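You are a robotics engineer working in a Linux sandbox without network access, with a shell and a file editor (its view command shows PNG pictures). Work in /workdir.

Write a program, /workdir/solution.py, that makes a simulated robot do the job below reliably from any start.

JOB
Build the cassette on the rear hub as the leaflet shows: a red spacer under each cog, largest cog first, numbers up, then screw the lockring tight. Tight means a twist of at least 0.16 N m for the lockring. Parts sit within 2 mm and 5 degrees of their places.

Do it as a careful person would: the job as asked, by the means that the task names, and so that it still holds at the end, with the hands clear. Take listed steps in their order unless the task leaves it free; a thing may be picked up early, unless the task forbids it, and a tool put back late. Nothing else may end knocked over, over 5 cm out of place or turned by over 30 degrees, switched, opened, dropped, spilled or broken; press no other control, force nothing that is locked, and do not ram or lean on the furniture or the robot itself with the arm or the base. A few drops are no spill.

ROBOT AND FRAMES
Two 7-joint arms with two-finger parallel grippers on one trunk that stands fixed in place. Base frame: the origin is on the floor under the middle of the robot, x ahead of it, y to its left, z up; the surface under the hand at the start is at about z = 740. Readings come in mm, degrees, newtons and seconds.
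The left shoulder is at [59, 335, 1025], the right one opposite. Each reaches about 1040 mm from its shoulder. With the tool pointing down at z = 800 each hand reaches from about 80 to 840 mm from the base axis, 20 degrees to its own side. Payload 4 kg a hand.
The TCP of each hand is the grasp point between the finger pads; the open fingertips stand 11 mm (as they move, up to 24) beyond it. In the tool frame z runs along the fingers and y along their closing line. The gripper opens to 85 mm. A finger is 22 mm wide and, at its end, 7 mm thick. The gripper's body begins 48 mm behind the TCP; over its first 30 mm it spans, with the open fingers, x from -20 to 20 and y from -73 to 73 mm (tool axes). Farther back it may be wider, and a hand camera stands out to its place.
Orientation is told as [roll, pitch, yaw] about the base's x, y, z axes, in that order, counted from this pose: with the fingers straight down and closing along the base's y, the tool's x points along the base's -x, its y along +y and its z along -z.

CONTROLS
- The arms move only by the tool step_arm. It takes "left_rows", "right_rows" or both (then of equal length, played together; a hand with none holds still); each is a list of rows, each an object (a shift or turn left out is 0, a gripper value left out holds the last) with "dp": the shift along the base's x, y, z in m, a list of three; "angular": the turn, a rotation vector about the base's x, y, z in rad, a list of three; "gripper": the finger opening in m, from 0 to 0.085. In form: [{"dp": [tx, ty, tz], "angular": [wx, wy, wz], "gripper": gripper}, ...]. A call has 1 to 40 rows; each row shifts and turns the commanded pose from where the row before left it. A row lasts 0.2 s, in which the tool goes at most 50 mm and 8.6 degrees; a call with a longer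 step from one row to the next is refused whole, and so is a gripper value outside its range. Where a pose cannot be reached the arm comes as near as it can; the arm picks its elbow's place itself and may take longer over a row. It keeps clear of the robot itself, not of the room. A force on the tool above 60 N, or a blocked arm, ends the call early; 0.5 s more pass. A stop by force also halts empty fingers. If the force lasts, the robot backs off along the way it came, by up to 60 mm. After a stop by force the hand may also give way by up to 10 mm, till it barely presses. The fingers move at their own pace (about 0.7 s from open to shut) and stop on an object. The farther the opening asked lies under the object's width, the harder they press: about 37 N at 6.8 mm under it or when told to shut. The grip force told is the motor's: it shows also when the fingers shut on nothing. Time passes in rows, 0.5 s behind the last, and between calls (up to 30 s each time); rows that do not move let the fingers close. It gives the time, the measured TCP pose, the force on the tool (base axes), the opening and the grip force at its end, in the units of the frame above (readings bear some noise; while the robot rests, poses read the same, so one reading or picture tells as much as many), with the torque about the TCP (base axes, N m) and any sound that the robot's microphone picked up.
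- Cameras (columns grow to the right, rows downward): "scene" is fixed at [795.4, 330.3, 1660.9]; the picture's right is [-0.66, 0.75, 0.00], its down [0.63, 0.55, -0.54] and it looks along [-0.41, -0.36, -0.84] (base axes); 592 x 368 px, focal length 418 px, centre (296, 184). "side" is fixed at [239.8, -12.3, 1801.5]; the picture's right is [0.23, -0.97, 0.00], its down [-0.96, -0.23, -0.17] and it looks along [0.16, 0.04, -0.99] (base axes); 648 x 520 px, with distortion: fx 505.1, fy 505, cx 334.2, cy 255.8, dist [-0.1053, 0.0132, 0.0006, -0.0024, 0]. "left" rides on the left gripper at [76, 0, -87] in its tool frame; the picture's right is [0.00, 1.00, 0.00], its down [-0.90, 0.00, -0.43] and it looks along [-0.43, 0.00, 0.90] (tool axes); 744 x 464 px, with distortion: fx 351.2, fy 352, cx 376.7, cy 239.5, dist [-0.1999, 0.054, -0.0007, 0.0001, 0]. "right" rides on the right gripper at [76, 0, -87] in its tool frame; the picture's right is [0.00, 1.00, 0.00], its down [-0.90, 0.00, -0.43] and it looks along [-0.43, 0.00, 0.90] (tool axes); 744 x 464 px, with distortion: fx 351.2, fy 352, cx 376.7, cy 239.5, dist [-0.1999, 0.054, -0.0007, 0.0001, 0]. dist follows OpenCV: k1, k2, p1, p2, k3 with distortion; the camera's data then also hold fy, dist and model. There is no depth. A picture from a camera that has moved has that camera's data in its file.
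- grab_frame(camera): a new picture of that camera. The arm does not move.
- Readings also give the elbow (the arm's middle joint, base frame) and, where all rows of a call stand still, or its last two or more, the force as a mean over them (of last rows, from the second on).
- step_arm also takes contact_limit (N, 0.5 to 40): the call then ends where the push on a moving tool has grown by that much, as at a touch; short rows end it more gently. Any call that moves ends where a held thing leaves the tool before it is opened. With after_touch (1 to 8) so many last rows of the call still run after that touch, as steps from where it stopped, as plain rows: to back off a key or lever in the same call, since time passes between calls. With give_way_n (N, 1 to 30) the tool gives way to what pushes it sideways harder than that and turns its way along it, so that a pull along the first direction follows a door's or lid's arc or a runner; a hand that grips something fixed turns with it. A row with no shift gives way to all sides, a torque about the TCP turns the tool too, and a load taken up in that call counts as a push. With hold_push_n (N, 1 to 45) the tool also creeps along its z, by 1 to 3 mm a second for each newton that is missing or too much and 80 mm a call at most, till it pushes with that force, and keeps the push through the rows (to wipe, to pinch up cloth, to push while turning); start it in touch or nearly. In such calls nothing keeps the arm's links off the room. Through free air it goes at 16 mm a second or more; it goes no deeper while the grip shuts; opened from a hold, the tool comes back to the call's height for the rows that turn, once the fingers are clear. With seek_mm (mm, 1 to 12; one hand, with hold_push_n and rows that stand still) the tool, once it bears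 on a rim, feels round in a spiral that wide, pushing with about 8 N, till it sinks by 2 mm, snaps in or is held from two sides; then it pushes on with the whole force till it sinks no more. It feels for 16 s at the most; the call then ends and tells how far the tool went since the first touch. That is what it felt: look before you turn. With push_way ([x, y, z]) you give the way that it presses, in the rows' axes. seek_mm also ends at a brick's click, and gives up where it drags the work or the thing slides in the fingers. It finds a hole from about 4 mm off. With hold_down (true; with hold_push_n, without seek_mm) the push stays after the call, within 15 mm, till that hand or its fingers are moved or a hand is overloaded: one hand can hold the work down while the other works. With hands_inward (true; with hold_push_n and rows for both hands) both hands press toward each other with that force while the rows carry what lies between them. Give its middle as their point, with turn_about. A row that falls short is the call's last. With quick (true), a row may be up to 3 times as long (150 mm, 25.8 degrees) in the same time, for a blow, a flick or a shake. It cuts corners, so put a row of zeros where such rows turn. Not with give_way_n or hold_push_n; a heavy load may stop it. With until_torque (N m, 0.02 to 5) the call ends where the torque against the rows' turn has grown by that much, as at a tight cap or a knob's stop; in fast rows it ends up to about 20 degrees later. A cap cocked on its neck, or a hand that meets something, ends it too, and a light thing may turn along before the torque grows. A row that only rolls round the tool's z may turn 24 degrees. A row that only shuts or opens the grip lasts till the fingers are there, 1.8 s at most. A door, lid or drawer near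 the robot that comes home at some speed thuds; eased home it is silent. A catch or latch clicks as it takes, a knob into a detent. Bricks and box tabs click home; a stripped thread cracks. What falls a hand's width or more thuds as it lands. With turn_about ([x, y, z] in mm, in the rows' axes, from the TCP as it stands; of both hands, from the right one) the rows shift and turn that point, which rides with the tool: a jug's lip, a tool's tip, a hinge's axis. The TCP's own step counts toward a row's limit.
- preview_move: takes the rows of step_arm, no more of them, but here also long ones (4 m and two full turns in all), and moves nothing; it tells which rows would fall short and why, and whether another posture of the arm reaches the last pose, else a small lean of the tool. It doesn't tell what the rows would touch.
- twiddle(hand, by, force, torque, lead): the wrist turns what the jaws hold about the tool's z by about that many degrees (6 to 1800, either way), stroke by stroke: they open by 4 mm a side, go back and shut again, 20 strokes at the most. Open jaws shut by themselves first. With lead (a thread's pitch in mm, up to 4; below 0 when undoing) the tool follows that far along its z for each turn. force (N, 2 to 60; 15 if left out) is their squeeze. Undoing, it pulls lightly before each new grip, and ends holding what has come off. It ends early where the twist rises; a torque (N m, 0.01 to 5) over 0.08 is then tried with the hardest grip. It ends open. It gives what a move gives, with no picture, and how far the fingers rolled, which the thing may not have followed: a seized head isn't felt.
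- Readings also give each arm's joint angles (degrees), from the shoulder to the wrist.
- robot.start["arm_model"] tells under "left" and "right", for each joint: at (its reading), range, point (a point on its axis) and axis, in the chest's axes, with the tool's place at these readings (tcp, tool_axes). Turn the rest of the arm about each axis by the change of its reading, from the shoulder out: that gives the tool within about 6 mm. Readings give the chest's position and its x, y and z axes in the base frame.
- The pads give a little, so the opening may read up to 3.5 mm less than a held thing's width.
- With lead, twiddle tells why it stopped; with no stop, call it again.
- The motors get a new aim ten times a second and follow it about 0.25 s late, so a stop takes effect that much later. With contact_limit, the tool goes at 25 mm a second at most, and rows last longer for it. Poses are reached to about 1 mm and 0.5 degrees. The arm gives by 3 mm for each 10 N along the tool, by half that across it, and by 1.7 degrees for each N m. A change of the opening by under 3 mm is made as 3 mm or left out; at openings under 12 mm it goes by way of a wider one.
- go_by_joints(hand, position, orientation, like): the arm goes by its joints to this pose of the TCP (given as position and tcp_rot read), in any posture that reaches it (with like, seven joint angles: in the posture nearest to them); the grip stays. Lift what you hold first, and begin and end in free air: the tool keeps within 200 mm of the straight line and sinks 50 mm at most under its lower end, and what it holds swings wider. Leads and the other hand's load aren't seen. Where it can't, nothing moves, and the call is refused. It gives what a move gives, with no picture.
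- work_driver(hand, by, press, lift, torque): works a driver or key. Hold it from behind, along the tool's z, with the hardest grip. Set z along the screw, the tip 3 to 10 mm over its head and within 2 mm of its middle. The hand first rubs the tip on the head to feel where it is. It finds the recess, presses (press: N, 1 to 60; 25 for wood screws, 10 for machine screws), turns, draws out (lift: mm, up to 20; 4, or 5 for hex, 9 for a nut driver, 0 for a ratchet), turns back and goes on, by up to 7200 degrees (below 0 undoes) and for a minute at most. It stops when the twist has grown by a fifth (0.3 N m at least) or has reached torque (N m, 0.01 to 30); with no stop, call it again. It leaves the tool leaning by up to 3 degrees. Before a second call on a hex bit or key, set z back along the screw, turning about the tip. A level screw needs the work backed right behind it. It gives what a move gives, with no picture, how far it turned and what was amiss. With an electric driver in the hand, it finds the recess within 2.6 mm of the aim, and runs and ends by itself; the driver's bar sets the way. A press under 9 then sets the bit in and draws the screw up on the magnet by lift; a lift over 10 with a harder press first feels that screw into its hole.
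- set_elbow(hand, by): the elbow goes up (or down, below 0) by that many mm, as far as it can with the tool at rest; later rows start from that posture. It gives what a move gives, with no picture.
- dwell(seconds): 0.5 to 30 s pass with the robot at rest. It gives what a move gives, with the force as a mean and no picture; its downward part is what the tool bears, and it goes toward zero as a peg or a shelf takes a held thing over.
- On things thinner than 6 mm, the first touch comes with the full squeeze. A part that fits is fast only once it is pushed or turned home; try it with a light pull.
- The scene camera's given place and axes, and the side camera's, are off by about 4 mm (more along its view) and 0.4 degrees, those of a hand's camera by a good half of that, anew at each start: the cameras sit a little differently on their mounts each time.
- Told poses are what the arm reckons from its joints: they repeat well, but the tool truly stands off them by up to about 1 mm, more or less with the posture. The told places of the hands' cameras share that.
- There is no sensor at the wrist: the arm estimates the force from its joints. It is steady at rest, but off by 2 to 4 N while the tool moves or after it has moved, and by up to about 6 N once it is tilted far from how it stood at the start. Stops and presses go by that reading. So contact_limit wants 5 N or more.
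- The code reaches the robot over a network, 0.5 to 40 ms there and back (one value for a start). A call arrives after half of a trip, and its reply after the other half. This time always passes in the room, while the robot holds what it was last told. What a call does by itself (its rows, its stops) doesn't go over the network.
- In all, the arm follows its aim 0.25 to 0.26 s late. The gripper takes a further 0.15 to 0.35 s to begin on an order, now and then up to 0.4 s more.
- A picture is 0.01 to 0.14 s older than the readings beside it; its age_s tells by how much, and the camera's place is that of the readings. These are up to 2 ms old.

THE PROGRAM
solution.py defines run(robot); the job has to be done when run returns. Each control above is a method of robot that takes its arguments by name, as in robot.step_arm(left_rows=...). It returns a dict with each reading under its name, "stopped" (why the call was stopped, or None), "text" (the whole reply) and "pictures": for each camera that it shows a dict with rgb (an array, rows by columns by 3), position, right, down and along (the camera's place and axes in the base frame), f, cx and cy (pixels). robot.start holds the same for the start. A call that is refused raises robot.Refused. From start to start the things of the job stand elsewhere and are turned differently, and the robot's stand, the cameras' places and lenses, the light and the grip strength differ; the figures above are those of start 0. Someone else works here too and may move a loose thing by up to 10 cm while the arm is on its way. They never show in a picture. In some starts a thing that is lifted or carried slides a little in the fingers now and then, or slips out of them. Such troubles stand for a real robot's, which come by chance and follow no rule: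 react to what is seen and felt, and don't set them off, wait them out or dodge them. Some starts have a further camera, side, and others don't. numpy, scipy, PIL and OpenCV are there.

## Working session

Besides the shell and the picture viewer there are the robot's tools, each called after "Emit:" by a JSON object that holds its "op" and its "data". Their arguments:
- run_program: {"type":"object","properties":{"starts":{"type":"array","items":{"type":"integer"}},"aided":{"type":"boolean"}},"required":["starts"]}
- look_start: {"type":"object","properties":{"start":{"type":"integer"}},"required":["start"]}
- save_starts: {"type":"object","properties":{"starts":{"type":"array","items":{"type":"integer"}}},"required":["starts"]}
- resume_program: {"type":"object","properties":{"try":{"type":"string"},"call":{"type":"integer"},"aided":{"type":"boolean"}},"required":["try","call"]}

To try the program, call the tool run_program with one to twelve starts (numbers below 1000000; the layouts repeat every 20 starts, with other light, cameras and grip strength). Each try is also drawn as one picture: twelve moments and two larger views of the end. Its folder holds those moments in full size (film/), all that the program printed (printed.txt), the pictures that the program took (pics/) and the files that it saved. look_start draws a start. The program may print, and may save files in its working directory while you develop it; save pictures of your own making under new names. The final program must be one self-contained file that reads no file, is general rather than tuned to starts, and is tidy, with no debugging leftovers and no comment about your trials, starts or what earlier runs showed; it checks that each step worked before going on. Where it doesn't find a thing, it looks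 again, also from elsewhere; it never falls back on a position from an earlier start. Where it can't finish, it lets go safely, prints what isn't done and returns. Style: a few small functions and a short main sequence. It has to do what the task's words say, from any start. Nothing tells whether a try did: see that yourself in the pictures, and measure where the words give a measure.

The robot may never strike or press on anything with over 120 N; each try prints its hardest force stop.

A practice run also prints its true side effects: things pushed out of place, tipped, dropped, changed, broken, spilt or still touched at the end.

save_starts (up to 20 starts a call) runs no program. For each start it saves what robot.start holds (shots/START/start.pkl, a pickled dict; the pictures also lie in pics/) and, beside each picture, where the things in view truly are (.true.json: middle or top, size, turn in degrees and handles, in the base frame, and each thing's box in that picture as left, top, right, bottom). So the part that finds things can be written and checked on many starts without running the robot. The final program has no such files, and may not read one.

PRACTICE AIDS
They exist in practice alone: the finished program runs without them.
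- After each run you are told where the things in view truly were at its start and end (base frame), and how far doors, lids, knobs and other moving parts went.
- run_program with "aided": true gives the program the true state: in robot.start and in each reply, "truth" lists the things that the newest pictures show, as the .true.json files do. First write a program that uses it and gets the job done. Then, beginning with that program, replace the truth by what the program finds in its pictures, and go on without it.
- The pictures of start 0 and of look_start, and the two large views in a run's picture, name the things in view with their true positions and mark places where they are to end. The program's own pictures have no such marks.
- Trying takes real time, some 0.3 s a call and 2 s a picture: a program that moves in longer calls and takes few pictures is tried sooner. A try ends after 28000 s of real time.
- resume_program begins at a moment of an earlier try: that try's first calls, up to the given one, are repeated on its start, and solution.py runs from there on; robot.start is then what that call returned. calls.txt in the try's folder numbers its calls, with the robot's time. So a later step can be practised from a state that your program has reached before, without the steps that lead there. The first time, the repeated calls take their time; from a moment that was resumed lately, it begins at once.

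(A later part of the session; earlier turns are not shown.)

Emit:
{"op": "run_program", "data": {"starts": [300,302,304,307,308,310,311,316], "aided": true}}

```text
start 300: the program ran to its end; ended at 1114 s after 804 calls; force stops 0; side effects: none; picture: runs/054_start300/film.png
truly, at the start (base frame, mm): cassette spacer middle [374.0, 207.0, 755.0], turned -90.0 degrees; twenty-one-tooth cog middle [570.0, 186.0, 761.0], turned -90.0 degrees; cassette spacer middle [374.0, 138.0, 755.0], turned -90.0 degrees; nineteen-tooth cog middle [635.0, 90.0, 761.0], turned -90.0 degrees; cassette spacer middle [374.0, 69.0, 755.0], turned -90.0 degrees; seventeen-tooth cog middle [635.0, -88.0, 761.0], turned -90.0 degrees; cassette spacer middle [374.0, 0.0, 755.0], turned -90.0 degrees; sixteen-tooth cog middle [568.0, -190.0, 761.0], turned -90.0 degrees; cassette spacer middle [374.0, -69.0, 755.0], turned -90.0 degrees; fifteen-tooth cog middle [458.0, 198.0, 761.0], turned -90.0 degrees; cassette spacer middle [374.0, -138.0, 755.0], turned -90.0 degrees; fourteen-tooth cog middle [462.0, 103.0, 761.0], turned -90.0 degrees; cassette spacer middle [374.0, -207.0, 755.0], turned -90.0 degrees; thirteen-tooth cog middle [462.0, -103.0, 761.0], turned -90.0 degrees; cassette spacer middle [442.0, 0.0, 755.0], turned -90.0 degrees; twelve-tooth cog middle [458.0, -198.0, 761.0], turned -90.0 degrees
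truly, at the end (base frame, mm): cassette spacer middle [525.0, 0.0, 862.0], turned -92.0 degrees; twenty-one-tooth cog middle [525.0, 0.0, 856.0], turned -90.0 degrees; cassette spacer middle [525.0, 0.0, 871.0], turned -93.0 degrees; nineteen-tooth cog middle [525.0, 1.0, 860.0], turned -91.0 degrees; cassette spacer middle [525.0, 0.0, 880.0], turned -90.0 degrees; seventeen-tooth cog middle [525.0, 1.0, 864.0], turned -90.0 degrees; cassette spacer middle [525.0, 0.0, 884.0], turned -91.0 degrees; sixteen-tooth cog middle [525.0, 0.0, 869.0], turned -90.0 degrees; cassette spacer middle [525.0, 0.0, 875.0], turned -88.0 degrees; fifteen-tooth cog middle [525.0, 1.0, 873.0], turned -91.0 degrees; cassette spacer middle [525.0, 0.0, 867.0], turned -90.0 degrees; fourteen-tooth cog middle [525.0, 0.0, 878.0], turned -91.0 degrees; cassette spacer middle [525.0, 0.0, 858.0], turned -87.0 degrees; thirteen-tooth cog middle [525.0, 0.0, 882.0], turned -90.0 degrees; cassette spacer middle [525.0, 0.0, 853.0], turned -90.0 degrees; twelve-tooth cog middle [525.0, 0.0, 887.0], turned -90.0 degrees
  405 16T cog: DROPPED at [  43. -190.   45.]
  766 12T cog: DROPPED at [-0.  0. 41.]
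  792 12T cog: the grasp missed
  820 12T cog: the grasp missed
  849 12T cog: it slipped out of the fingers
  879 12T cog: it slipped out of the fingers
  903 12T cog: the grasp missed
  936 12T cog: the grasp missed
  969 12T cog: the grasp missed
  999 12T cog: it slipped out of the fingers
 1108 The cassette is built and the lockring is tight.
sim 1114 s, real 1713 s, 148 pictures {'step_arm': 1420, 'grab_frame': 197, 'go_by_joints': 11, 'preview_move': 17}

start 302: the program ran to its end; ended at 830 s after 457 calls; force stops 0; side effects: none; picture: runs/054_start302/film.png
truly, at the start (base frame, mm): cassette spacer middle [474.0, 257.0, 755.0], turned -90.0 degrees; twenty-one-tooth cog middle [670.0, 236.0, 761.0], turned -90.0 degrees; cassette spacer middle [474.0, 188.0, 755.0], turned -90.0 degrees; nineteen-tooth cog middle [735.0, 140.0, 761.0], turned -90.0 degrees; cassette spacer middle [474.0, 119.0, 755.0], turned -90.0 degrees; seventeen-tooth cog middle [735.0, -38.0, 761.0], turned -90.0 degrees; cassette spacer middle [474.0, 50.0, 755.0], turned -90.0 degrees; sixteen-tooth cog middle [668.0, -140.0, 761.0], turned -90.0 degrees; cassette spacer middle [474.0, -19.0, 755.0], turned -90.0 degrees; fifteen-tooth cog middle [558.0, 248.0, 761.0], turned -90.0 degrees; cassette spacer middle [474.0, -88.0, 755.0], turned -90.0 degrees; fourteen-tooth cog middle [562.0, 153.0, 761.0], turned -90.0 degrees; cassette spacer middle [474.0, -157.0, 755.0], turned -90.0 degrees; thirteen-tooth cog middle [562.0, -53.0, 761.0], turned -90.0 degrees; cassette spacer middle [541.0, 51.0, 755.0], turned -91.0 degrees; twelve-tooth cog middle [558.0, -148.0, 761.0], turned -90.0 degrees
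truly, at the end (base frame, mm): cassette spacer middle [474.0, 257.0, 755.0], turned -90.0 degrees; twenty-one-tooth cog middle [625.0, 50.0, 856.0], turned -90.0 degrees; cassette spacer middle [474.0, 188.0, 755.0], turned -90.0 degrees; nineteen-tooth cog middle [677.0, -7.0, 752.0], turned -161.0 degrees; cassette spacer middle [474.0, 119.0, 755.0], turned -90.0 degrees; seventeen-tooth cog middle [730.0, -27.0, 760.0], turned -86.0 degrees; cassette spacer middle [474.0, 50.0, 755.0], turned -90.0 degrees; sixteen-tooth cog middle [668.0, -140.0, 761.0], turned -90.0 degrees; cassette spacer middle [474.0, -19.0, 755.0], turned -90.0 degrees; fifteen-tooth cog middle [558.0, 248.0, 761.0], turned -90.0 degrees; cassette spacer middle [474.0, -88.0, 755.0], turned -90.0 degrees; fourteen-tooth cog middle [562.0, 153.0, 761.0], turned -90.0 degrees; cassette spacer middle [625.0, 50.0, 858.0], turned -36.0 degrees; thirteen-tooth cog middle [562.0, -53.0, 761.0], turned -90.0 degrees; cassette spacer middle [625.0, 50.0, 853.0], turned -91.0 degrees; twelve-tooth cog middle [558.0, -148.0, 761.0], turned -90.0 degrees
  180 spacer 2: DROPPED at [-167. -233.   44.]
  305 19T cog: DROPPED at [ 1. -0. 45.]
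  344 19T cog: the grasp missed
  379 19T cog: the grasp missed
  414 19T cog: the grasp missed
  453 19T cog: the grasp missed
  499 19T cog: the grasp missed
  544 19T cog: the grasp missed
  604 19T cog: the grasp missed
  642 19T cog: the grasp missed
  698 19T cog: the grasp missed
  762 19T cog: the grasp missed
  816 19T cog: the grasp missed
  825 Not done, as the 19T cog could not be put on: 19T cog, spacer 3, 17T cog, spacer 4, 16T cog, spacer 5, 15T cog, spacer 6, 14T cog, spacer 7, 13T cog, spacer 8, 12T cog, lockring, tightening.
sim 830 s, real 943 s, 103 pictures {'step_arm': 628, 'go_by_joints': 24, 'grab_frame': 137, 'preview_move': 38}

start 304: the program ran to its end; ended at 560 s after 330 calls; force stops 0; side effects: none; picture: runs/054_start304/film.png
truly, at the start (base frame, mm): cassette spacer middle [274.0, 157.0, 755.0], turned -90.0 degrees; twenty-one-tooth cog middle [470.0, 136.0, 761.0], turned -90.0 degrees; cassette spacer middle [274.0, 88.0, 755.0], turned -90.0 degrees; nineteen-tooth cog middle [535.0, 40.0, 761.0], turned -90.0 degrees; cassette spacer middle [274.0, 19.0, 755.0], turned -90.0 degrees; seventeen-tooth cog middle [535.0, -138.0, 761.0], turned -90.0 degrees; cassette spacer middle [274.0, -50.0, 755.0], turned -90.0 degrees; sixteen-tooth cog middle [468.0, -240.0, 761.0], turned -90.0 degrees; cassette spacer middle [274.0, -119.0, 755.0], turned -90.0 degrees; fifteen-tooth cog middle [358.0, 148.0, 761.0], turned -90.0 degrees; cassette spacer middle [274.0, -188.0, 755.0], turned -90.0 degrees; fourteen-tooth cog middle [363.0, 53.0, 761.0], turned -91.0 degrees; cassette spacer middle [274.0, -257.0, 755.0], turned -90.0 degrees; thirteen-tooth cog middle [362.0, -153.0, 761.0], turned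 -90.0 degrees; cassette spacer middle [342.0, -50.0, 755.0], turned -90.0 degrees; twelve-tooth cog middle [358.0, -248.0, 761.0], turned -90.0 degrees
truly, at the end (base frame, mm): cassette spacer middle [432.0, -58.0, 880.0], turned -85.0 degrees; twenty-one-tooth cog middle [425.0, -50.0, 856.0], turned -91.0 degrees; cassette spacer middle [274.0, 88.0, 755.0], turned -90.0 degrees; nineteen-tooth cog middle [425.0, -50.0, 860.0], turned -90.0 degrees; cassette spacer middle [274.0, 19.0, 755.0], turned -90.0 degrees; seventeen-tooth cog middle [535.0, -138.0, 761.0], turned -90.0 degrees; cassette spacer middle [273.0, -50.0, 755.0], turned -90.0 degrees; sixteen-tooth cog middle [468.0, -240.0, 761.0], turned -90.0 degrees; cassette spacer middle [274.0, -120.0, 755.0], turned -92.0 degrees; fifteen-tooth cog middle [358.0, 148.0, 761.0], turned -90.0 degrees; cassette spacer middle [274.0, -188.0, 755.0], turned -90.0 degrees; fourteen-tooth cog middle [363.0, 53.0, 761.0], turned -91.0 degrees; cassette spacer middle [425.0, -50.0, 858.0], turned -92.0 degrees; thirteen-tooth cog middle [362.0, -153.0, 761.0], turned -90.0 degrees; cassette spacer middle [425.0, -50.0, 853.0], turned -89.0 degrees; twelve-tooth cog middle [358.0, -248.0, 761.0], turned -90.0 degrees
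  225 19T cog: DROPPED at [ 1.  0. 45.]
  322 spacer 3: DROPPED at [ 3.  1. 40.]
  381 spacer 3: it is not where it was seen
  459 spacer 3: it is not where it was seen
  555 Not done, as not found: spacer 3: spacer 3, 17T cog, spacer 4, 16T cog, spacer 5, 15T cog, spacer 6, 14T cog, spacer 7, 13T cog, spacer 8, 12T cog, lockring, tightening.
sim 560 s, real 660 s, 74 pictures {'step_arm': 490, 'grab_frame': 102, 'go_by_joints': 17, 'preview_move': 5}

start 307: the program ran to its end; ended at 561 s after 295 calls; force stops 0; side effects: cog spacer is still touched; picture: runs/054_start307/film.png
truly, at the start (base frame, mm): cassette spacer middle [374.0, 307.0, 755.0], turned -90.0 degrees; twenty-one-tooth cog middle [570.0, 286.0, 761.0], turned -90.0 degrees; cassette spacer middle [374.0, 238.0, 755.0], turned -90.0 degrees; nineteen-tooth cog middle [635.0, 190.0, 761.0], turned -90.0 degrees; cassette spacer middle [374.0, 169.0, 755.0], turned -90.0 degrees; seventeen-tooth cog middle [635.0, 12.0, 761.0], turned -90.0 degrees; cassette spacer middle [374.0, 100.0, 755.0], turned -90.0 degrees; sixteen-tooth cog middle [568.0, -90.0, 761.0], turned -90.0 degrees; cassette spacer middle [374.0, 31.0, 755.0], turned -90.0 degrees; fifteen-tooth cog middle [458.0, 298.0, 761.0], turned -90.0 degrees; cassette spacer middle [374.0, -38.0, 755.0], turned -90.0 degrees; fourteen-tooth cog middle [462.0, 203.0, 761.0], turned -90.0 degrees; cassette spacer middle [374.0, -107.0, 755.0], turned -90.0 degrees; thirteen-tooth cog middle [462.0, -3.0, 761.0], turned -90.0 degrees; cassette spacer middle [442.0, 100.0, 755.0], turned -90.0 degrees; twelve-tooth cog middle [458.0, -98.0, 761.0], turned -90.0 degrees
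truly, at the end (base frame, mm): cassette spacer middle [374.0, 307.0, 755.0], turned -90.0 degrees; twenty-one-tooth cog middle [525.0, 100.0, 856.0], turned -90.0 degrees; cassette spacer middle [374.0, 238.0, 755.0], turned -90.0 degrees; nineteen-tooth cog middle [635.0, 190.0, 761.0], turned -90.0 degrees; cassette spacer middle [374.0, 169.0, 755.0], turned -90.0 degrees; seventeen-tooth cog middle [635.0, 12.0, 761.0], turned -90.0 degrees; cassette spacer middle [374.0, 100.0, 755.0], turned -90.0 degrees; sixteen-tooth cog middle [568.0, -90.0, 761.0], turned -90.0 degrees; cassette spacer middle [374.0, 31.0, 755.0], turned -90.0 degrees; fifteen-tooth cog middle [458.0, 298.0, 761.0], turned -90.0 degrees; cassette spacer middle [374.0, -38.0, 755.0], turned -90.0 degrees; fourteen-tooth cog middle [462.0, 203.0, 761.0], turned -90.0 degrees; cassette spacer middle [114.0, 7.0, 141.0], turned -147.0 degrees; thirteen-tooth cog middle [462.0, -3.0, 761.0], turned -90.0 degrees; cassette spacer middle [525.0, 100.0, 853.0], turned -92.0 degrees; twelve-tooth cog middle [458.0, -98.0, 761.0], turned -90.0 degrees
  182 spacer 2: DROPPED at [-152. -208.   45.]
  261 spacer 2: it is not where it was seen
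  353 spacer 2: it is not where it was seen
  445 spacer 2: it is not where it was seen
  556 Not done, as not found: spacer 2: spacer 2, 19T cog, spacer 3, 17T cog, spacer 4, 16T cog, spacer 5, 15T cog, spacer 6, 14T cog, spacer 7, 13T cog, spacer 8, 12T cog, lockring, tightening.
sim 562 s, real 745 s, 73 pictures {'step_arm': 503, 'go_by_joints': 61, 'grab_frame': 117, 'preview_move': 14}

start 308: the program ran to its end; ended at 367 s after 224 calls; force stops 0; side effects: cog spacer on the floor; picture: runs/054_start308/film.png
truly, at the start (base frame, mm): cassette spacer middle [324.0, 257.0, 755.0], turned -90.0 degrees; twenty-one-tooth cog middle [520.0, 236.0, 761.0], turned -90.0 degrees; cassette spacer middle [324.0, 188.0, 755.0], turned -90.0 degrees; nineteen-tooth cog middle [585.0, 140.0, 761.0], turned -90.0 degrees; cassette spacer middle [324.0, 119.0, 755.0], turned -90.0 degrees; seventeen-tooth cog middle [585.0, -38.0, 761.0], turned -90.0 degrees; cassette spacer middle [324.0, 50.0, 755.0], turned -90.0 degrees; sixteen-tooth cog middle [518.0, -140.0, 761.0], turned -90.0 degrees; cassette spacer middle [324.0, -19.0, 755.0], turned -90.0 degrees; fifteen-tooth cog middle [408.0, 248.0, 761.0], turned -90.0 degrees; cassette spacer middle [324.0, -88.0, 755.0], turned -90.0 degrees; fourteen-tooth cog middle [412.0, 153.0, 761.0], turned -90.0 degrees; cassette spacer middle [324.0, -157.0, 755.0], turned -90.0 degrees; thirteen-tooth cog middle [412.0, -53.0, 761.0], turned -90.0 degrees; cassette spacer middle [392.0, 50.0, 755.0], turned -90.0 degrees; twelve-tooth cog middle [408.0, -148.0, 761.0], turned -90.0 degrees
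truly, at the end (base frame, mm): cassette spacer middle [-1518.0, 2060.0, 1.0], turned 113.0 degrees; twenty-one-tooth cog middle [475.0, 50.0, 856.0], turned -92.0 degrees; cassette spacer middle [324.0, 188.0, 755.0], turned -90.0 degrees; nineteen-tooth cog middle [475.0, 50.0, 860.0], turned -90.0 degrees; cassette spacer middle [324.0, 119.0, 755.0], turned -90.0 degrees; seventeen-tooth cog middle [585.0, -38.0, 761.0], turned -90.0 degrees; cassette spacer middle [324.0, 50.0, 755.0], turned -90.0 degrees; sixteen-tooth cog middle [518.0, -140.0, 761.0], turned -90.0 degrees; cassette spacer middle [324.0, -19.0, 755.0], turned -90.0 degrees; fifteen-tooth cog middle [408.0, 248.0, 761.0], turned -90.0 degrees; cassette spacer middle [324.0, -88.0, 755.0], turned -90.0 degrees; fourteen-tooth cog middle [412.0, 153.0, 761.0], turned -90.0 degrees; cassette spacer middle [475.0, 50.0, 858.0], turned -90.0 degrees; thirteen-tooth cog middle [412.0, -53.0, 761.0], turned -90.0 degrees; cassette spacer middle [475.0, 50.0, 853.0], turned -90.0 degrees; twelve-tooth cog middle [408.0, -148.0, 761.0], turned -90.0 degrees
  279 spacer 3: DROPPED at [-135.  235.   46.]
  362 Not done, as not found: spacer 3: spacer 3, 17T cog, spacer 4, 16T cog, spacer 5, 15T cog, spacer 6, 14T cog, spacer 7, 13T cog, spacer 8, 12T cog, lockring, tightening.
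sim 367 s, real 460 s, 46 pictures {'step_arm': 321, 'go_by_joints': 13, 'grab_frame': 72, 'preview_move': 19}

start 310: the program ran to its end; ended at 1177 s after 767 calls; force stops 0; side effects: none; picture: runs/054_start310/film.png
truly, at the start (base frame, mm): cassette spacer middle [474.0, 157.0, 755.0], turned -90.0 degrees; twenty-one-tooth cog middle [670.0, 136.0, 761.0], turned -90.0 degrees; cassette spacer middle [474.0, 88.0, 755.0], turned -90.0 degrees; nineteen-tooth cog middle [735.0, 40.0, 761.0], turned -90.0 degrees; cassette spacer middle [474.0, 19.0, 755.0], turned -90.0 degrees; seventeen-tooth cog middle [735.0, -138.0, 761.0], turned -90.0 degrees; cassette spacer middle [474.0, -50.0, 755.0], turned -90.0 degrees; sixteen-tooth cog middle [668.0, -240.0, 761.0], turned -90.0 degrees; cassette spacer middle [474.0, -119.0, 755.0], turned -90.0 degrees; fifteen-tooth cog middle [558.0, 148.0, 761.0], turned -90.0 degrees; cassette spacer middle [474.0, -188.0, 755.0], turned -90.0 degrees; fourteen-tooth cog middle [562.0, 53.0, 761.0], turned -90.0 degrees; cassette spacer middle [474.0, -257.0, 755.0], turned -90.0 degrees; thirteen-tooth cog middle [562.0, -153.0, 761.0], turned -90.0 degrees; cassette spacer middle [542.0, -50.0, 755.0], turned -90.0 degrees; twelve-tooth cog middle [558.0, -248.0, 761.0], turned -90.0 degrees
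truly, at the end (base frame, mm): cassette spacer middle [625.0, -50.0, 858.0], turned -90.0 degrees; twenty-one-tooth cog middle [625.0, -50.0, 856.0], turned -91.0 degrees; cassette spacer middle [625.0, -50.0, 867.0], turned -87.0 degrees; nineteen-tooth cog middle [625.0, -50.0, 860.0], turned -90.0 degrees; cassette spacer middle [625.0, -50.0, 880.0], turned -90.0 degrees; seventeen-tooth cog middle [625.0, -50.0, 864.0], turned -90.0 degrees; cassette spacer middle [625.0, -50.0, 884.0], turned -90.0 degrees; sixteen-tooth cog middle [625.0, -50.0, 869.0], turned -90.0 degrees; cassette spacer middle [625.0, -50.0, 875.0], turned -90.0 degrees; fifteen-tooth cog middle [625.0, -49.0, 873.0], turned -90.0 degrees; cassette spacer middle [625.0, -50.0, 871.0], turned -89.0 degrees; fourteen-tooth cog middle [625.0, -50.0, 878.0], turned -90.0 degrees; cassette spacer middle [625.0, -50.0, 862.0], turned -105.0 degrees; thirteen-tooth cog middle [625.0, -50.0, 882.0], turned -90.0 degrees; cassette spacer middle [625.0, -50.0, 853.0], turned -90.0 degrees; twelve-tooth cog middle [625.0, -50.0, 887.0], turned -90.0 degrees
  297 spacer 3: DROPPED at [-152. -207.   22.]
  432 16T cog: DROPPED at [-1. -1. 46.]
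  629 14T cog: DROPPED at [-0. -1. 45.]
  663 14T cog: it slipped out of the fingers
  713 14T cog: the grasp missed
  752 14T cog: the grasp missed
  790 14T cog: the grasp missed
  871 14T cog: it is not seen in the fingers
 1082 12T cog: DROPPED at [ -68. -198.  -43.]
 1172 The cassette is built and the lockring is tight.
sim 1177 s, real 1629 s, 132 pictures {'step_arm': 1333, 'go_by_joints': 28, 'grab_frame': 180, 'preview_move': 22}

start 311: the program ran to its end; ended at 829 s after 599 calls; force stops 0; side effects: none; picture: runs/054_start311/film.png
truly, at the start (base frame, mm): cassette spacer middle [274.0, 107.0, 755.0], turned -90.0 degrees; twenty-one-tooth cog middle [470.0, 86.0, 761.0], turned -90.0 degrees; cassette spacer middle [274.0, 38.0, 755.0], turned -90.0 degrees; nineteen-tooth cog middle [535.0, -10.0, 761.0], turned -90.0 degrees; cassette spacer middle [274.0, -31.0, 755.0], turned -90.0 degrees; seventeen-tooth cog middle [535.0, -188.0, 761.0], turned -90.0 degrees; cassette spacer middle [274.0, -100.0, 755.0], turned -90.0 degrees; sixteen-tooth cog middle [468.0, -290.0, 761.0], turned -90.0 degrees; cassette spacer middle [274.0, -169.0, 755.0], turned -90.0 degrees; fifteen-tooth cog middle [358.0, 98.0, 761.0], turned -90.0 degrees; cassette spacer middle [274.0, -238.0, 755.0], turned -90.0 degrees; fourteen-tooth cog middle [362.0, 3.0, 761.0], turned -90.0 degrees; cassette spacer middle [274.0, -307.0, 755.0], turned -90.0 degrees; thirteen-tooth cog middle [362.0, -203.0, 761.0], turned -90.0 degrees; cassette spacer middle [342.0, -100.0, 755.0], turned -90.0 degrees; twelve-tooth cog middle [358.0, -298.0, 761.0], turned -90.0 degrees
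truly, at the end (base frame, mm): cassette spacer middle [425.0, -100.0, 862.0], turned 141.0 degrees; twenty-one-tooth cog middle [425.0, -100.0, 856.0], turned -90.0 degrees; cassette spacer middle [425.0, -100.0, 871.0], turned -88.0 degrees; nineteen-tooth cog middle [425.0, -100.0, 860.0], turned -91.0 degrees; cassette spacer middle [425.0, -100.0, 880.0], turned -90.0 degrees; seventeen-tooth cog middle [425.0, -100.0, 864.0], turned -90.0 degrees; cassette spacer middle [425.0, -100.0, 884.0], turned -91.0 degrees; sixteen-tooth cog middle [425.0, -99.0, 869.0], turned -90.0 degrees; cassette spacer middle [425.0, -100.0, 875.0], turned -90.0 degrees; fifteen-tooth cog middle [425.0, -100.0, 873.0], turned -90.0 degrees; cassette spacer middle [425.0, -100.0, 867.0], turned -88.0 degrees; fourteen-tooth cog middle [425.0, -100.0, 878.0], turned -90.0 degrees; cassette spacer middle [425.0, -100.0, 858.0], turned -92.0 degrees; thirteen-tooth cog middle [425.0, -100.0, 882.0], turned -90.0 degrees; cassette spacer middle [425.0, -100.0, 853.0], turned -96.0 degrees; twelve-tooth cog middle [425.0, -100.0, 887.0], turned -90.0 degrees
  119 spacer 1: DROPPED at [-85.  -1. -24.]
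  291 spacer 3: DROPPED at [ 1. -1. 45.]
  762 lockring: DROPPED at [ 4. 50. 57.]
  822 The cassette is built and the lockring is tight.
sim 829 s, real 1208 s, 102 pictures {'step_arm': 1003, 'go_by_joints': 6, 'grab_frame': 143, 'preview_move': 13}

start 316: the program ran to its end; ended at 1244 s after 803 calls; force stops 0; side effects: none; picture: runs/054_start316/film.png
truly, at the start (base frame, mm): cassette spacer middle [424.0, 207.0, 755.0], turned -90.0 degrees; twenty-one-tooth cog middle [620.0, 186.0, 761.0], turned -90.0 degrees; cassette spacer middle [424.0, 138.0, 755.0], turned -90.0 degrees; nineteen-tooth cog middle [685.0, 90.0, 761.0], turned -90.0 degrees; cassette spacer middle [424.0, 69.0, 755.0], turned -90.0 degrees; seventeen-tooth cog middle [685.0, -88.0, 761.0], turned -90.0 degrees; cassette spacer middle [424.0, 0.0, 755.0], turned -90.0 degrees; sixteen-tooth cog middle [618.0, -190.0, 761.0], turned -90.0 degrees; cassette spacer middle [424.0, -69.0, 755.0], turned -90.0 degrees; fifteen-tooth cog middle [508.0, 198.0, 761.0], turned -90.0 degrees; cassette spacer middle [424.0, -138.0, 755.0], turned -90.0 degrees; fourteen-tooth cog middle [512.0, 103.0, 761.0], turned -90.0 degrees; cassette spacer middle [424.0, -207.0, 755.0], turned -90.0 degrees; thirteen-tooth cog middle [512.0, -103.0, 761.0], turned -90.0 degrees; cassette spacer middle [492.0, 0.0, 755.0], turned -90.0 degrees; twelve-tooth cog middle [508.0, -198.0, 761.0], turned -90.0 degrees
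truly, at the end (base frame, mm): cassette spacer middle [575.0, 0.0, 862.0], turned -88.0 degrees; twenty-one-tooth cog middle [575.0, 0.0, 856.0], turned -90.0 degrees; cassette spacer middle [575.0, 0.0, 871.0], turned -91.0 degrees; nineteen-tooth cog middle [575.0, 0.0, 860.0], turned -89.0 degrees; cassette spacer middle [575.0, 0.0, 880.0], turned -90.0 degrees; seventeen-tooth cog middle [575.0, 1.0, 864.0], turned -90.0 degrees; cassette spacer middle [424.0, 0.0, 755.0], turned -90.0 degrees; sixteen-tooth cog middle [575.0, 0.0, 869.0], turned -90.0 degrees; cassette spacer middle [575.0, 0.0, 876.0], turned -88.0 degrees; fifteen-tooth cog middle [575.0, 0.0, 873.0], turned -90.0 degrees; cassette spacer middle [575.0, 0.0, 867.0], turned -89.0 degrees; fourteen-tooth cog middle [575.0, 1.0, 878.0], turned -90.0 degrees; cassette spacer middle [575.0, 0.0, 858.0], turned -88.0 degrees; thirteen-tooth cog middle [472.0, -139.0, 740.0], turned 93.0 degrees; cassette spacer middle [575.0, 0.0, 853.0], turned -89.0 degrees; twelve-tooth cog middle [509.0, -195.0, 762.0], turned -104.0 degrees
  391 16T cog: DROPPED at [  27. -118.   45.]
  423 16T cog: the grasp missed
  462 16T cog: it slipped out of the fingers
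  594 15T cog: DROPPED at [-68. 197. -47.]
  665 spacer 6: DROPPED at [-1. -1. 45.]
  783 13T cog: DROPPED at [ -63. -103.   45.]
  814 13T cog: the grasp missed
  846 13T cog: the grasp missed
  882 13T cog: it slipped out of the fingers
  920 13T cog: it slipped out of the fingers
  954 13T cog: the grasp missed
  988 13T cog: the grasp missed
 1021 13T cog: it slipped out of the fingers
 1057 13T cog: the grasp missed
 1101 13T cog: the grasp missed
 1140 13T cog: it slipped out of the fingers
 1237 Not done, as not found: 13T cog: 13T cog, spacer 8, 12T cog, lockring, tightening.
sim 1244 s, real 1439 s, 150 pictures {'step_arm': 1126, 'grab_frame': 207, 'go_by_joints': 10, 'preview_move': 18}
```

```bash
cd /workdir && ls && wc -l src/*.py && cat build.sh lg.sh dev.py xdrop.py
```

```text
build.sh
common.py
crop.py
dev.py
dv.py
e.py
e1.py
e10.py
e11.py
e12.py
e13.py
e14.py
e15.py
e16.py
e17.py
e18.py
e2.py
e3.py
e4.py
e5.py
e6.py
e7.py
e8.py
e9.py
ed.py
edit1.py
edit2.py
edit3.py
geo.py
inhand.pkl
lg.sh
mk.sh
mkres.py
mkset.py
mont.py
pics
runs
set.pkl
shots
solution.py
sp.pkl
src
src_039
st1.py
start0
t1.py
t10.py
t11.py
t12.py
t13.py
t14.py
t15.py
t2.py
t20.py
t21.py
t22.py
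t3.py
t4.py
t5.py
t6.py
t7.py
t8.py
t9.py
tail.py
v
x1.py
x2.py
x3.py
x4.py
x5.py
xdrop.py
xlib.py
xx.py
   68 src/a_head.py
   57 src/b_shapes.py
  134 src/c_vision.py
  159 src/d_hand.py
  211 src/e_find.py
  122 src/f_grasp.py
  345 src/g_steps.py
 1096 total
#!/bin/bash
# usage: build.sh [dev tail]
cd /workdir; cat src/[a-z]_*.py $1 > solution.py; python -c "import ast;ast.parse(open('solution.py').read())"; wc -l solution.py
#!/bin/bash
# compact log: lg.sh RUNGLOB
for r in runs/$1; do echo "== $r"; grep -v -E " (number|cap|calibration) " $r/log.txt | cut -c1-${2:-150}; done


# ======== dev
import time, pickle, builtins
SPENT = {}; JOINTS = open('joints.txt', 'w'); LOG = open('log.txt', 'w'); TRUTH = []; CLOCK = [0]; NPIC = [0]; T0 = time.time()
def describe(x):
    if isinstance(x, np.ndarray) and x.shape == (4, 4):
        return '%s/%s' % (np.round(x[:3, 3], 1).tolist(), np.round(Rotation.from_matrix(x[:3, :3]).as_euler('xyz', degrees=True), 1).tolist())
    if isinstance(x, (np.ndarray, float, np.floating)):
        return np.round(np.array(x, float), 2).tolist()
    return x
def note(*a):
    extra = []
    if a[0] in ('examine',) and TRUTH:
        t = min(TRUTH, key=lambda t: np.linalg.norm(np.array(t['centre']) - a[2][:3, 3])); extra = ['TRUE', t['name'][:9], t['centre'], t['yaw'], t['tilt']]
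    builtins.print('%5.0f p%d' % (CLOCK[0], NPIC[0]), *[describe(x) for x in a], *extra, file=LOG, flush=True)
def print(*a):
    note('##', *a)
    if not str(a[0]).startswith('on the hub'): builtins.print('%5.0f' % CLOCK[0], *[str(x)[:150] for x in a], flush=True)
class Spy:
    def __init__(s, r): s.r = r; s.start = r.start; s.Refused = r.Refused
    def __getattr__(s, n):
        def f(**k):
            t0 = time.time(); o = getattr(s.r, n)(**k); SPENT[n] = SPENT.get(n, 0) + time.time() - t0
            if n == 'grab_frame': NPIC[0] += 1
            if 'clock' in o: CLOCK[0] = o['clock']
            if 'left_joint angles' in o and n != 'grab_frame':
                builtins.print('%5.0f %s' % (CLOCK[0], n[:5]), *['%s %s J %s E %s' % (h[0], np.round(o[h + '_position']).astype(int).tolist(), np.round(o[h + '_joint angles']).astype(int).tolist(), np.round(o[h + '_elbow']).astype(int).tolist()) for h in ('left', 'right')], (o['stopped'] or '')[:90], file=JOINTS, flush=True)
            if o.get('truth'):
                t = o['truth']; TRUTH[:] = t.get('things', t) if isinstance(t, dict) else t
            if n == 'preview_move' and 'fall short' in o['text']: note('preview', o['text'][:200].replace('\n', ' '))
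            return o
        return f
_run = run
def run(robot):
    _run(Spy(robot)); builtins.print('sim %.0f s, real %.0f s, %d pictures' % (CLOCK[0], time.time() - T0, NPIC[0]), {k: round(v) for k, v in SPENT.items()})

import random
_pick, _play = pick, Hand.play
DROP = {'rows': None}; DONE = set()
def pick(bench, part):
    DROP['rows'] = None
    if part.name not in DONE:
        DONE.add(part.name); rnd = random.Random(str(bench.robot.start['left_position']) + part.name + SALT)
        if rnd.random() < (.4 if part.teeth else .25) and not part.too_wide: DROP['rows'] = rnd.randint(4, 26)
    _pick(bench, part)
def play(self, rows, **options):
    if self.load is not None and DROP['rows'] is not None and not options:
        if len(rows) > DROP['rows']:
            rows = [dict(r) for r in rows[:DROP['rows'] + 3]]; rows[DROP['rows']]['gripper'] = min(85, self.reading('finger_gap') + 5) / 1000
            DROP['rows'] = None; self.load = None; _play(self, rows + [{}] * 3)
            raise Trouble('DROPPED at %s' % np.round((self.pose - self.hub)[:3, 3]))
        DROP['rows'] -= len(rows)
    return _play(self, rows, **options)
Hand.play = play
SALT = 'a'
def tighten(bench): pass
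```

```bash
cd /workdir && cat src/a_head.py src/b_shapes.py src/c_vision.py
```

```text
"""Build a bicycle cassette on the rear hub: eight spacers, eight cogs and the lockring.

Lengths are in mm, angles in degrees, and poses are 4 x 4 matrices in the base frame.
A part's frame lies in the middle of its upper face; a cog's number is on its -x side.
"""
from collections import namedtuple
from contextlib import suppress
from itertools import chain, product

import cv2
import numpy as np
from scipy.optimize import least_squares
from scipy.spatial.transform import Rotation

TABLE_Z = 744.0           # top of the kit's mat, roughly; measured once the hub is found
TOOTH_COUNTS = (21, 19, 17, 16, 15, 14, 13, 12)
# Heights on the hub, from the end of its axle.
CAP_TOP, SPLINE_TOP, SPLINE_SEAT, STAND_FOOT = -4.3, -6.0, -42.0, -150.0
SPACER_THICKNESS = 2.62
WIDE_OPEN = 85.0
WEDGE_OFFSET = 20.0       # how far off its middle the jaws wedge a cog that is wider than they open
PEG_HEIGHT = 18.0         # of a cog's upper face over the mat while it sits on its peg
DEEP_GRIP = 8.5           # how far the fingertips go past a rim where there is room for them
TIGHT_TWIST = 0.17        # N m, with a margin over the 0.16 asked for
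BORE_RADIUS = 16.85
LYING_LEVEL = (8, 8, 8, .01, .01)       # slack of a fit that keeps a part from tilting
UP = np.array([0.0, 0.0, 1.0])


class Trouble(Exception):
    """A step did not work."""


# ---------------------------------------------------------------- poses

def frame(position=(0, 0, 0), axes=np.eye(3)):
    pose = np.eye(4)
    pose[:3, :3], pose[:3, 3] = axes, position
    return pose


def shift(x=0.0, y=0.0, z=0.0):
    return frame((x, y, z))


def turn(order, *angles):
    return frame(axes=Rotation.from_euler(order, np.squeeze(angles), degrees=True).as_matrix())


def heading(way):
    """The level frame whose x runs along a direction."""
    return turn('z', np.degrees(np.arctan2(way[1], way[0])))


def apply(pose, points):
    """Points of a frame (or of a stack of frames) in the parent frame."""
    return points @ np.swapaxes(pose[..., :3, :3], -1, -2) + pose[..., None, :3, 3]


def tilt_of(pose):
    return np.degrees(np.arccos(np.minimum(np.abs(pose[..., 2, 2]), 1)))


def spokes(count):
    angles = np.arange(count) * 2 * np.pi / count
    return np.column_stack([np.cos(angles), np.sin(angles), np.zeros(count)])


# ---------------------------------------------------------------- the parts

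def circle(radius, side, wall=0.0, z=0.0, count=48):
    """Edge rows (point, normal away from the material, depth of the wall below it)."""
    out = spokes(count)
    return np.column_stack([out * radius + UP * z, out * side, np.full(count, wall)])


def cog_edges(teeth, pitch_radius):
    """Edge rows of a cog for a half-inch chain with a bore of nine splines."""
    half = np.array([[2.2, -3.25, -.57, .82], [3.55, -1.65, -.9, .44], [4.5, .5, -.93, .37]])
    gullet = np.vstack([half, half * [-1, 1, -1, 1], [0, -3.9, 0, 1]])
    rows = np.zeros((len(gullet), 7))
    rows[:, [0, 1, 3, 4]] = gullet * [1, -1, 1, -1] - [0, pitch_radius, 0, 0]

    def around(rows, count, phase=0.0):
        turns = [turn('z', (k + phase) * 360 / count)[:3, :3] for k in range(count)]
        return np.vstack([np.column_stack([rows[:, :3] @ t.T, rows[:, 3:6] @ t.T, rows[:, 6]])
                          for t in turns])

    tip = np.array([[0, -pitch_radius - 2.5, 0, 0, -1, 0, 0]])
    return np.vstack([around(rows, teeth), around(tip, teeth, .5), circle(BORE_RADIUS, -1)])


class Part:
    """A ring-shaped part: its looks, its size, and where it was last seen."""

    def __init__(self, name, look, edges, radius, band, thickness, teeth=0):
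        self.name, self.look, self.edges = name, look, edges
        self.radius, self.band, self.thickness, self.teeth = radius, band, thickness, teeth
        self.spins = [turn('z', k * 120 / teeth) for k in (0, -1, 1)] if teeth else [np.eye(4)]
        self.too_wide = 2 * radius > WIDE_OPEN
        self.pose, self.keyed = None, False       # keyed: its number was seen
        self.tried, self.doubted = [], []         # grasps tried, places where it was not


def cog(teeth):
    pitch_radius = 6.35 / np.sin(np.pi / teeth)
    return Part(f'{teeth}T cog', 'bright', cog_edges(teeth, pitch_radius), pitch_radius + 2,
                (17.1, pitch_radius - 4.1), 1.8, teeth)


def spacer(number):
    edges = np.vstack([circle(20.5, 1, 2.4), circle(17.75, -1, 2.4)])
    return Part(f'spacer {number}', 'red', edges, 20.5, (17.75, 20.5), SPACER_THICKNESS)


def lockring():
    edges = np.vstack([circle(20.2, 1, 3.8), circle(11.1, -1, 8, count=24)])
    return Part('lockring', 'dark', edges, 20, (10.6, 20), 10)


def axle_cap():
    edges = np.vstack([circle(8.3, 1, 1.65), circle(4.7, -1, -3.4)])
    return Part('hub', 'bright', edges, 8.5, (5, 8.5), 3)


# ---------------------------------------------------------------- seeing

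class Picture:
    """A camera picture, with maps that are high on metal, red, dark, green and blue things."""

    def __init__(self, shot, mount_error=np.eye(4)):
        axes = np.column_stack([shot['right'], shot['down'], shot['along']])
        self.told = frame(shot['position'], axes)
        self.pose = self.told @ mount_error
        self.focal = np.array([shot['f'], shot.get('fy', shot['f'])])
        self.centre = np.array([shot['cx'], shot['cy']])
        self.dist = shot.get('dist', np.zeros(5))
        rgb = cv2.GaussianBlur(shot['rgb'].astype(np.float32), (0, 0), .6)
        r, g, b = np.log(rgb + .4 * np.median(rgb)).transpose(2, 0, 1)
        self.maps = {'bright': (r + 2 * b) / 3, 'red': r - g, 'dark': r + 1.5 * b - 3 * g,
                     'green': g - np.maximum(r, b), 'blue': b - (r + g) / 2}

    def pixels(self, points):
        local = (points - self.pose[:3, 3]) @ self.pose[:3, :3]
        x, y = np.moveaxis(local[..., :2] / np.maximum(local[..., 2:], 1), -1, 0)
        k1, k2, p1, p2, k3 = self.dist
        r2 = np.minimum(x * x + y * y, 2.5)
        radial = 1 + r2 * (k1 + r2 * (k2 + r2 * k3))
        bent = [x * radial + 2 * p1 * x * y + p2 * (r2 + 2 * x * x),
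                y * radial + 2 * p2 * x * y + p1 * (r2 + 2 * y * y)]
        return np.stack(bent, -1) * self.focal + self.centre

    def read(self, look, pixels):
        """A map's values at some pixels; outside the picture it goes on as at the border."""
        table = pixels.reshape(-1, pixels.shape[-2], 2).astype(np.float32)
        values = [cv2.remap(self.maps[look], table[i:i + 30000], None, cv2.INTER_LINEAR,
                            borderMode=cv2.BORDER_REPLICATE) for i in range(0, len(table), 30000)]
        return np.vstack(values).reshape(pixels.shape[:-1])

    def plan_view(self, look, middle, half, cell):
        """The map as seen from straight above on a level square, and that square's points."""
        steps = np.arange(-half, half + cell / 2, cell)
        grid = np.stack(np.meshgrid(steps, steps, 0, indexing='ij'), -1)[:, :, 0] + middle
        pixels = self.pixels(grid)
        inside = ((pixels > 0) & (pixels < self.maps[look].shape[::-1])).all(-1)
        return np.where(inside, self.read(look, pixels), np.median(self.maps[look])), grid


def ring_spots(picture, part, middle, half, count):
    """The places near a point that look most like a ring of the part's colour and size."""
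    cell = part.band[0] / 11
    view, grid = picture.plan_view(part.look, middle, half + 1.3 * part.radius, cell)
    band = cv2.dilate(view, np.ones((3, 3)))
    radii = np.array([np.mean(part.band), .5 * part.band[0], 1.3 * part.radius]) / cell
    score = 0
    for way in spokes(16)[:, :2]:
        on, inside, outside = (np.roll(layer, -np.round(way * radius).astype(int), (0, 1))
                               for layer, radius in zip((band, view, view), radii))
        score = score + np.tanh(3 * (on - inside)) + np.tanh(3 * (on - outside))
    score = cv2.GaussianBlur(score, (0, 0), 1)
    peaks = (score == cv2.dilate(score, np.ones((9, 9))))
    peaks &= np.abs(grid - middle).max(-1) <= half
    return grid[peaks][np.argsort(-score[peaks])[:count]]


def edge_steps(picture, part, poses, reach):
    """For each pose and edge point: how sharply the map falls across it, at 13 offsets."""
    points = apply(poses, part.edges[:, :3])
    normals = apply(poses, part.edges[:, 3:6]) - poses[:, None, :3, 3]
    axis = poses[:, None, :3, 2]
    sight = points - picture.pose[:3, 3]
    wall_shows = (sight * normals).sum(-1) * (sight * axis).sum(-1) > 0
    points = points - axis * (wall_shows * part.edges[:, 6])[..., None]
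    here = picture.pixels(points)
    per_mm = picture.pixels(points + normals) - here
    pixel = np.linalg.norm(sight, axis=-1).mean() / picture.focal[0]
    offsets = np.linspace(-4 / 3, 4 / 3, 17) * max(reach, 2.5 * pixel)
    values = picture.read(part.look, here[:, :, None] + per_mm[:, :, None] * offsets[:, None])
    across = np.cross(np.cross(axis, normals), sight)
    across /= np.linalg.norm(across, axis=-1, keepdims=True)
    return values[..., :-4] - values[..., 4:], offsets[2:-2], points, normals, across


def fit(pictures, part, guesses, slack=(8, 8, 8, 25, 25), reach=4.0):
    """Draw each guessed pose onto the part's edges; gives the best pose and its match (0 to 1).

    slack tells how far the guesses may be off: along x, y, z and about x, y.
    """
    poses = start = np.array(guesses).reshape(-1, 4, 4)
    poses, swell = poses.copy(), np.zeros((len(poses), 1))
    spin_slack = 30 if part.teeth else .1
    stiffness = np.diag(np.r_[slack[:3], np.radians([*slack[3:], spin_slack]), 1] ** -2.0)
    for stage in (1, 1, .8, .6, .5, .4, .3, .25, .2, .2, .2):
        turned = Rotation.from_matrix(poses[:, :3, :3] @ start[:, :3, :3].transpose(0, 2, 1))
        drift = np.hstack([(poses - start)[:, :3, 3], turned.as_rotvec(), swell])
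        matrix, pull = stiffness, -drift @ stiffness
        for picture in pictures:
            steps, offsets, points, normals, across = edge_steps(picture, part, poses, reach * stage)
            sharp = np.maximum(steps, 1e-4) ** 3 * np.exp(-(offsets / offsets[-1]) ** 2)
            found = sharp @ offsets / sharp.sum(-1) - swell
            weight = np.clip(steps.max(-1) / .25, 0, 1) ** 2 / (1 + (2.5 * found / offsets[-1]) ** 2)
            weight *= 8 / offsets[-1] ** 2
            slope = (across * normals).sum(-1, keepdims=True)
            rows = np.dstack([across, np.cross(points - poses[:, None, :3, 3], across), slope])
            matrix = matrix + np.einsum('sni,sn,snj->sij', rows, weight, rows, optimize=True)
            pull = pull + np.einsum('sni,sn->si', rows, weight * found * slope[..., 0])
        step = np.linalg.solve(matrix, pull[..., None])[..., 0]
        poses[:, :3, :3] = Rotation.from_rotvec(step[:, 3:6]).as_matrix() @ poses[:, :3, :3]
        poses[:, :3, 3] += step[:, :3]
        swell = swell + step[:, 6:]
    match = np.mean([edge_match(picture, part, poses) for picture in pictures], 0)
    best = np.argmax(match - tilt_of(poses) / 400)
    return poses[best], match[best]


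def edge_match(picture, part, poses):
    steps = edge_steps(picture, part, poses, 1.2)[0]
    own = steps[..., 5:8].max(-1) - .5 * np.maximum(steps[..., [0, -1]].max(-1), 0)
    return np.clip(own / .12, 0, 1).mean(-1)


def read_number(picture, part, pose):
    """A cog's pose turned by whole teeth to where its number is, or None if none shows."""
    height = min(6.8, .8 * (part.band[1] - part.band[0]) - .45)
    text = np.zeros((40, 140), np.uint8)
    for left, letter in zip((30, 56, 87), f'{part.teeth}T'):
        cv2.putText(text, letter, (left, 34), cv2.FONT_HERSHEY_SIMPLEX, 1.35, 255, 4)
    cell = height / 32
    blur = np.linalg.norm(pose[:3, 3] - picture.pose[:3, 3]) / picture.focal[0] / cell
    text = -cv2.GaussianBlur(text.astype(np.float32), (0, 0), max(blur, 2))[8:34, 14:126]
    down, right = np.mgrid[-17:17, -62:62] * cell
    patch = np.stack([.1 - np.mean(part.band) - down, -right, 0 * down], -1)
    poses = [pose @ turn('z', k * 360 / part.teeth) for k in range(part.teeth)]
    scores = [cv2.matchTemplate(picture.read('bright', picture.pixels(apply(p, patch))), text,
                                cv2.TM_CCOEFF_NORMED).max() for p in poses]
    note('number', part.name, np.sort(scores)[-2:], np.argmax(scores))
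    return poses[np.argmax(scores)] if max(scores) > .76 else None
```

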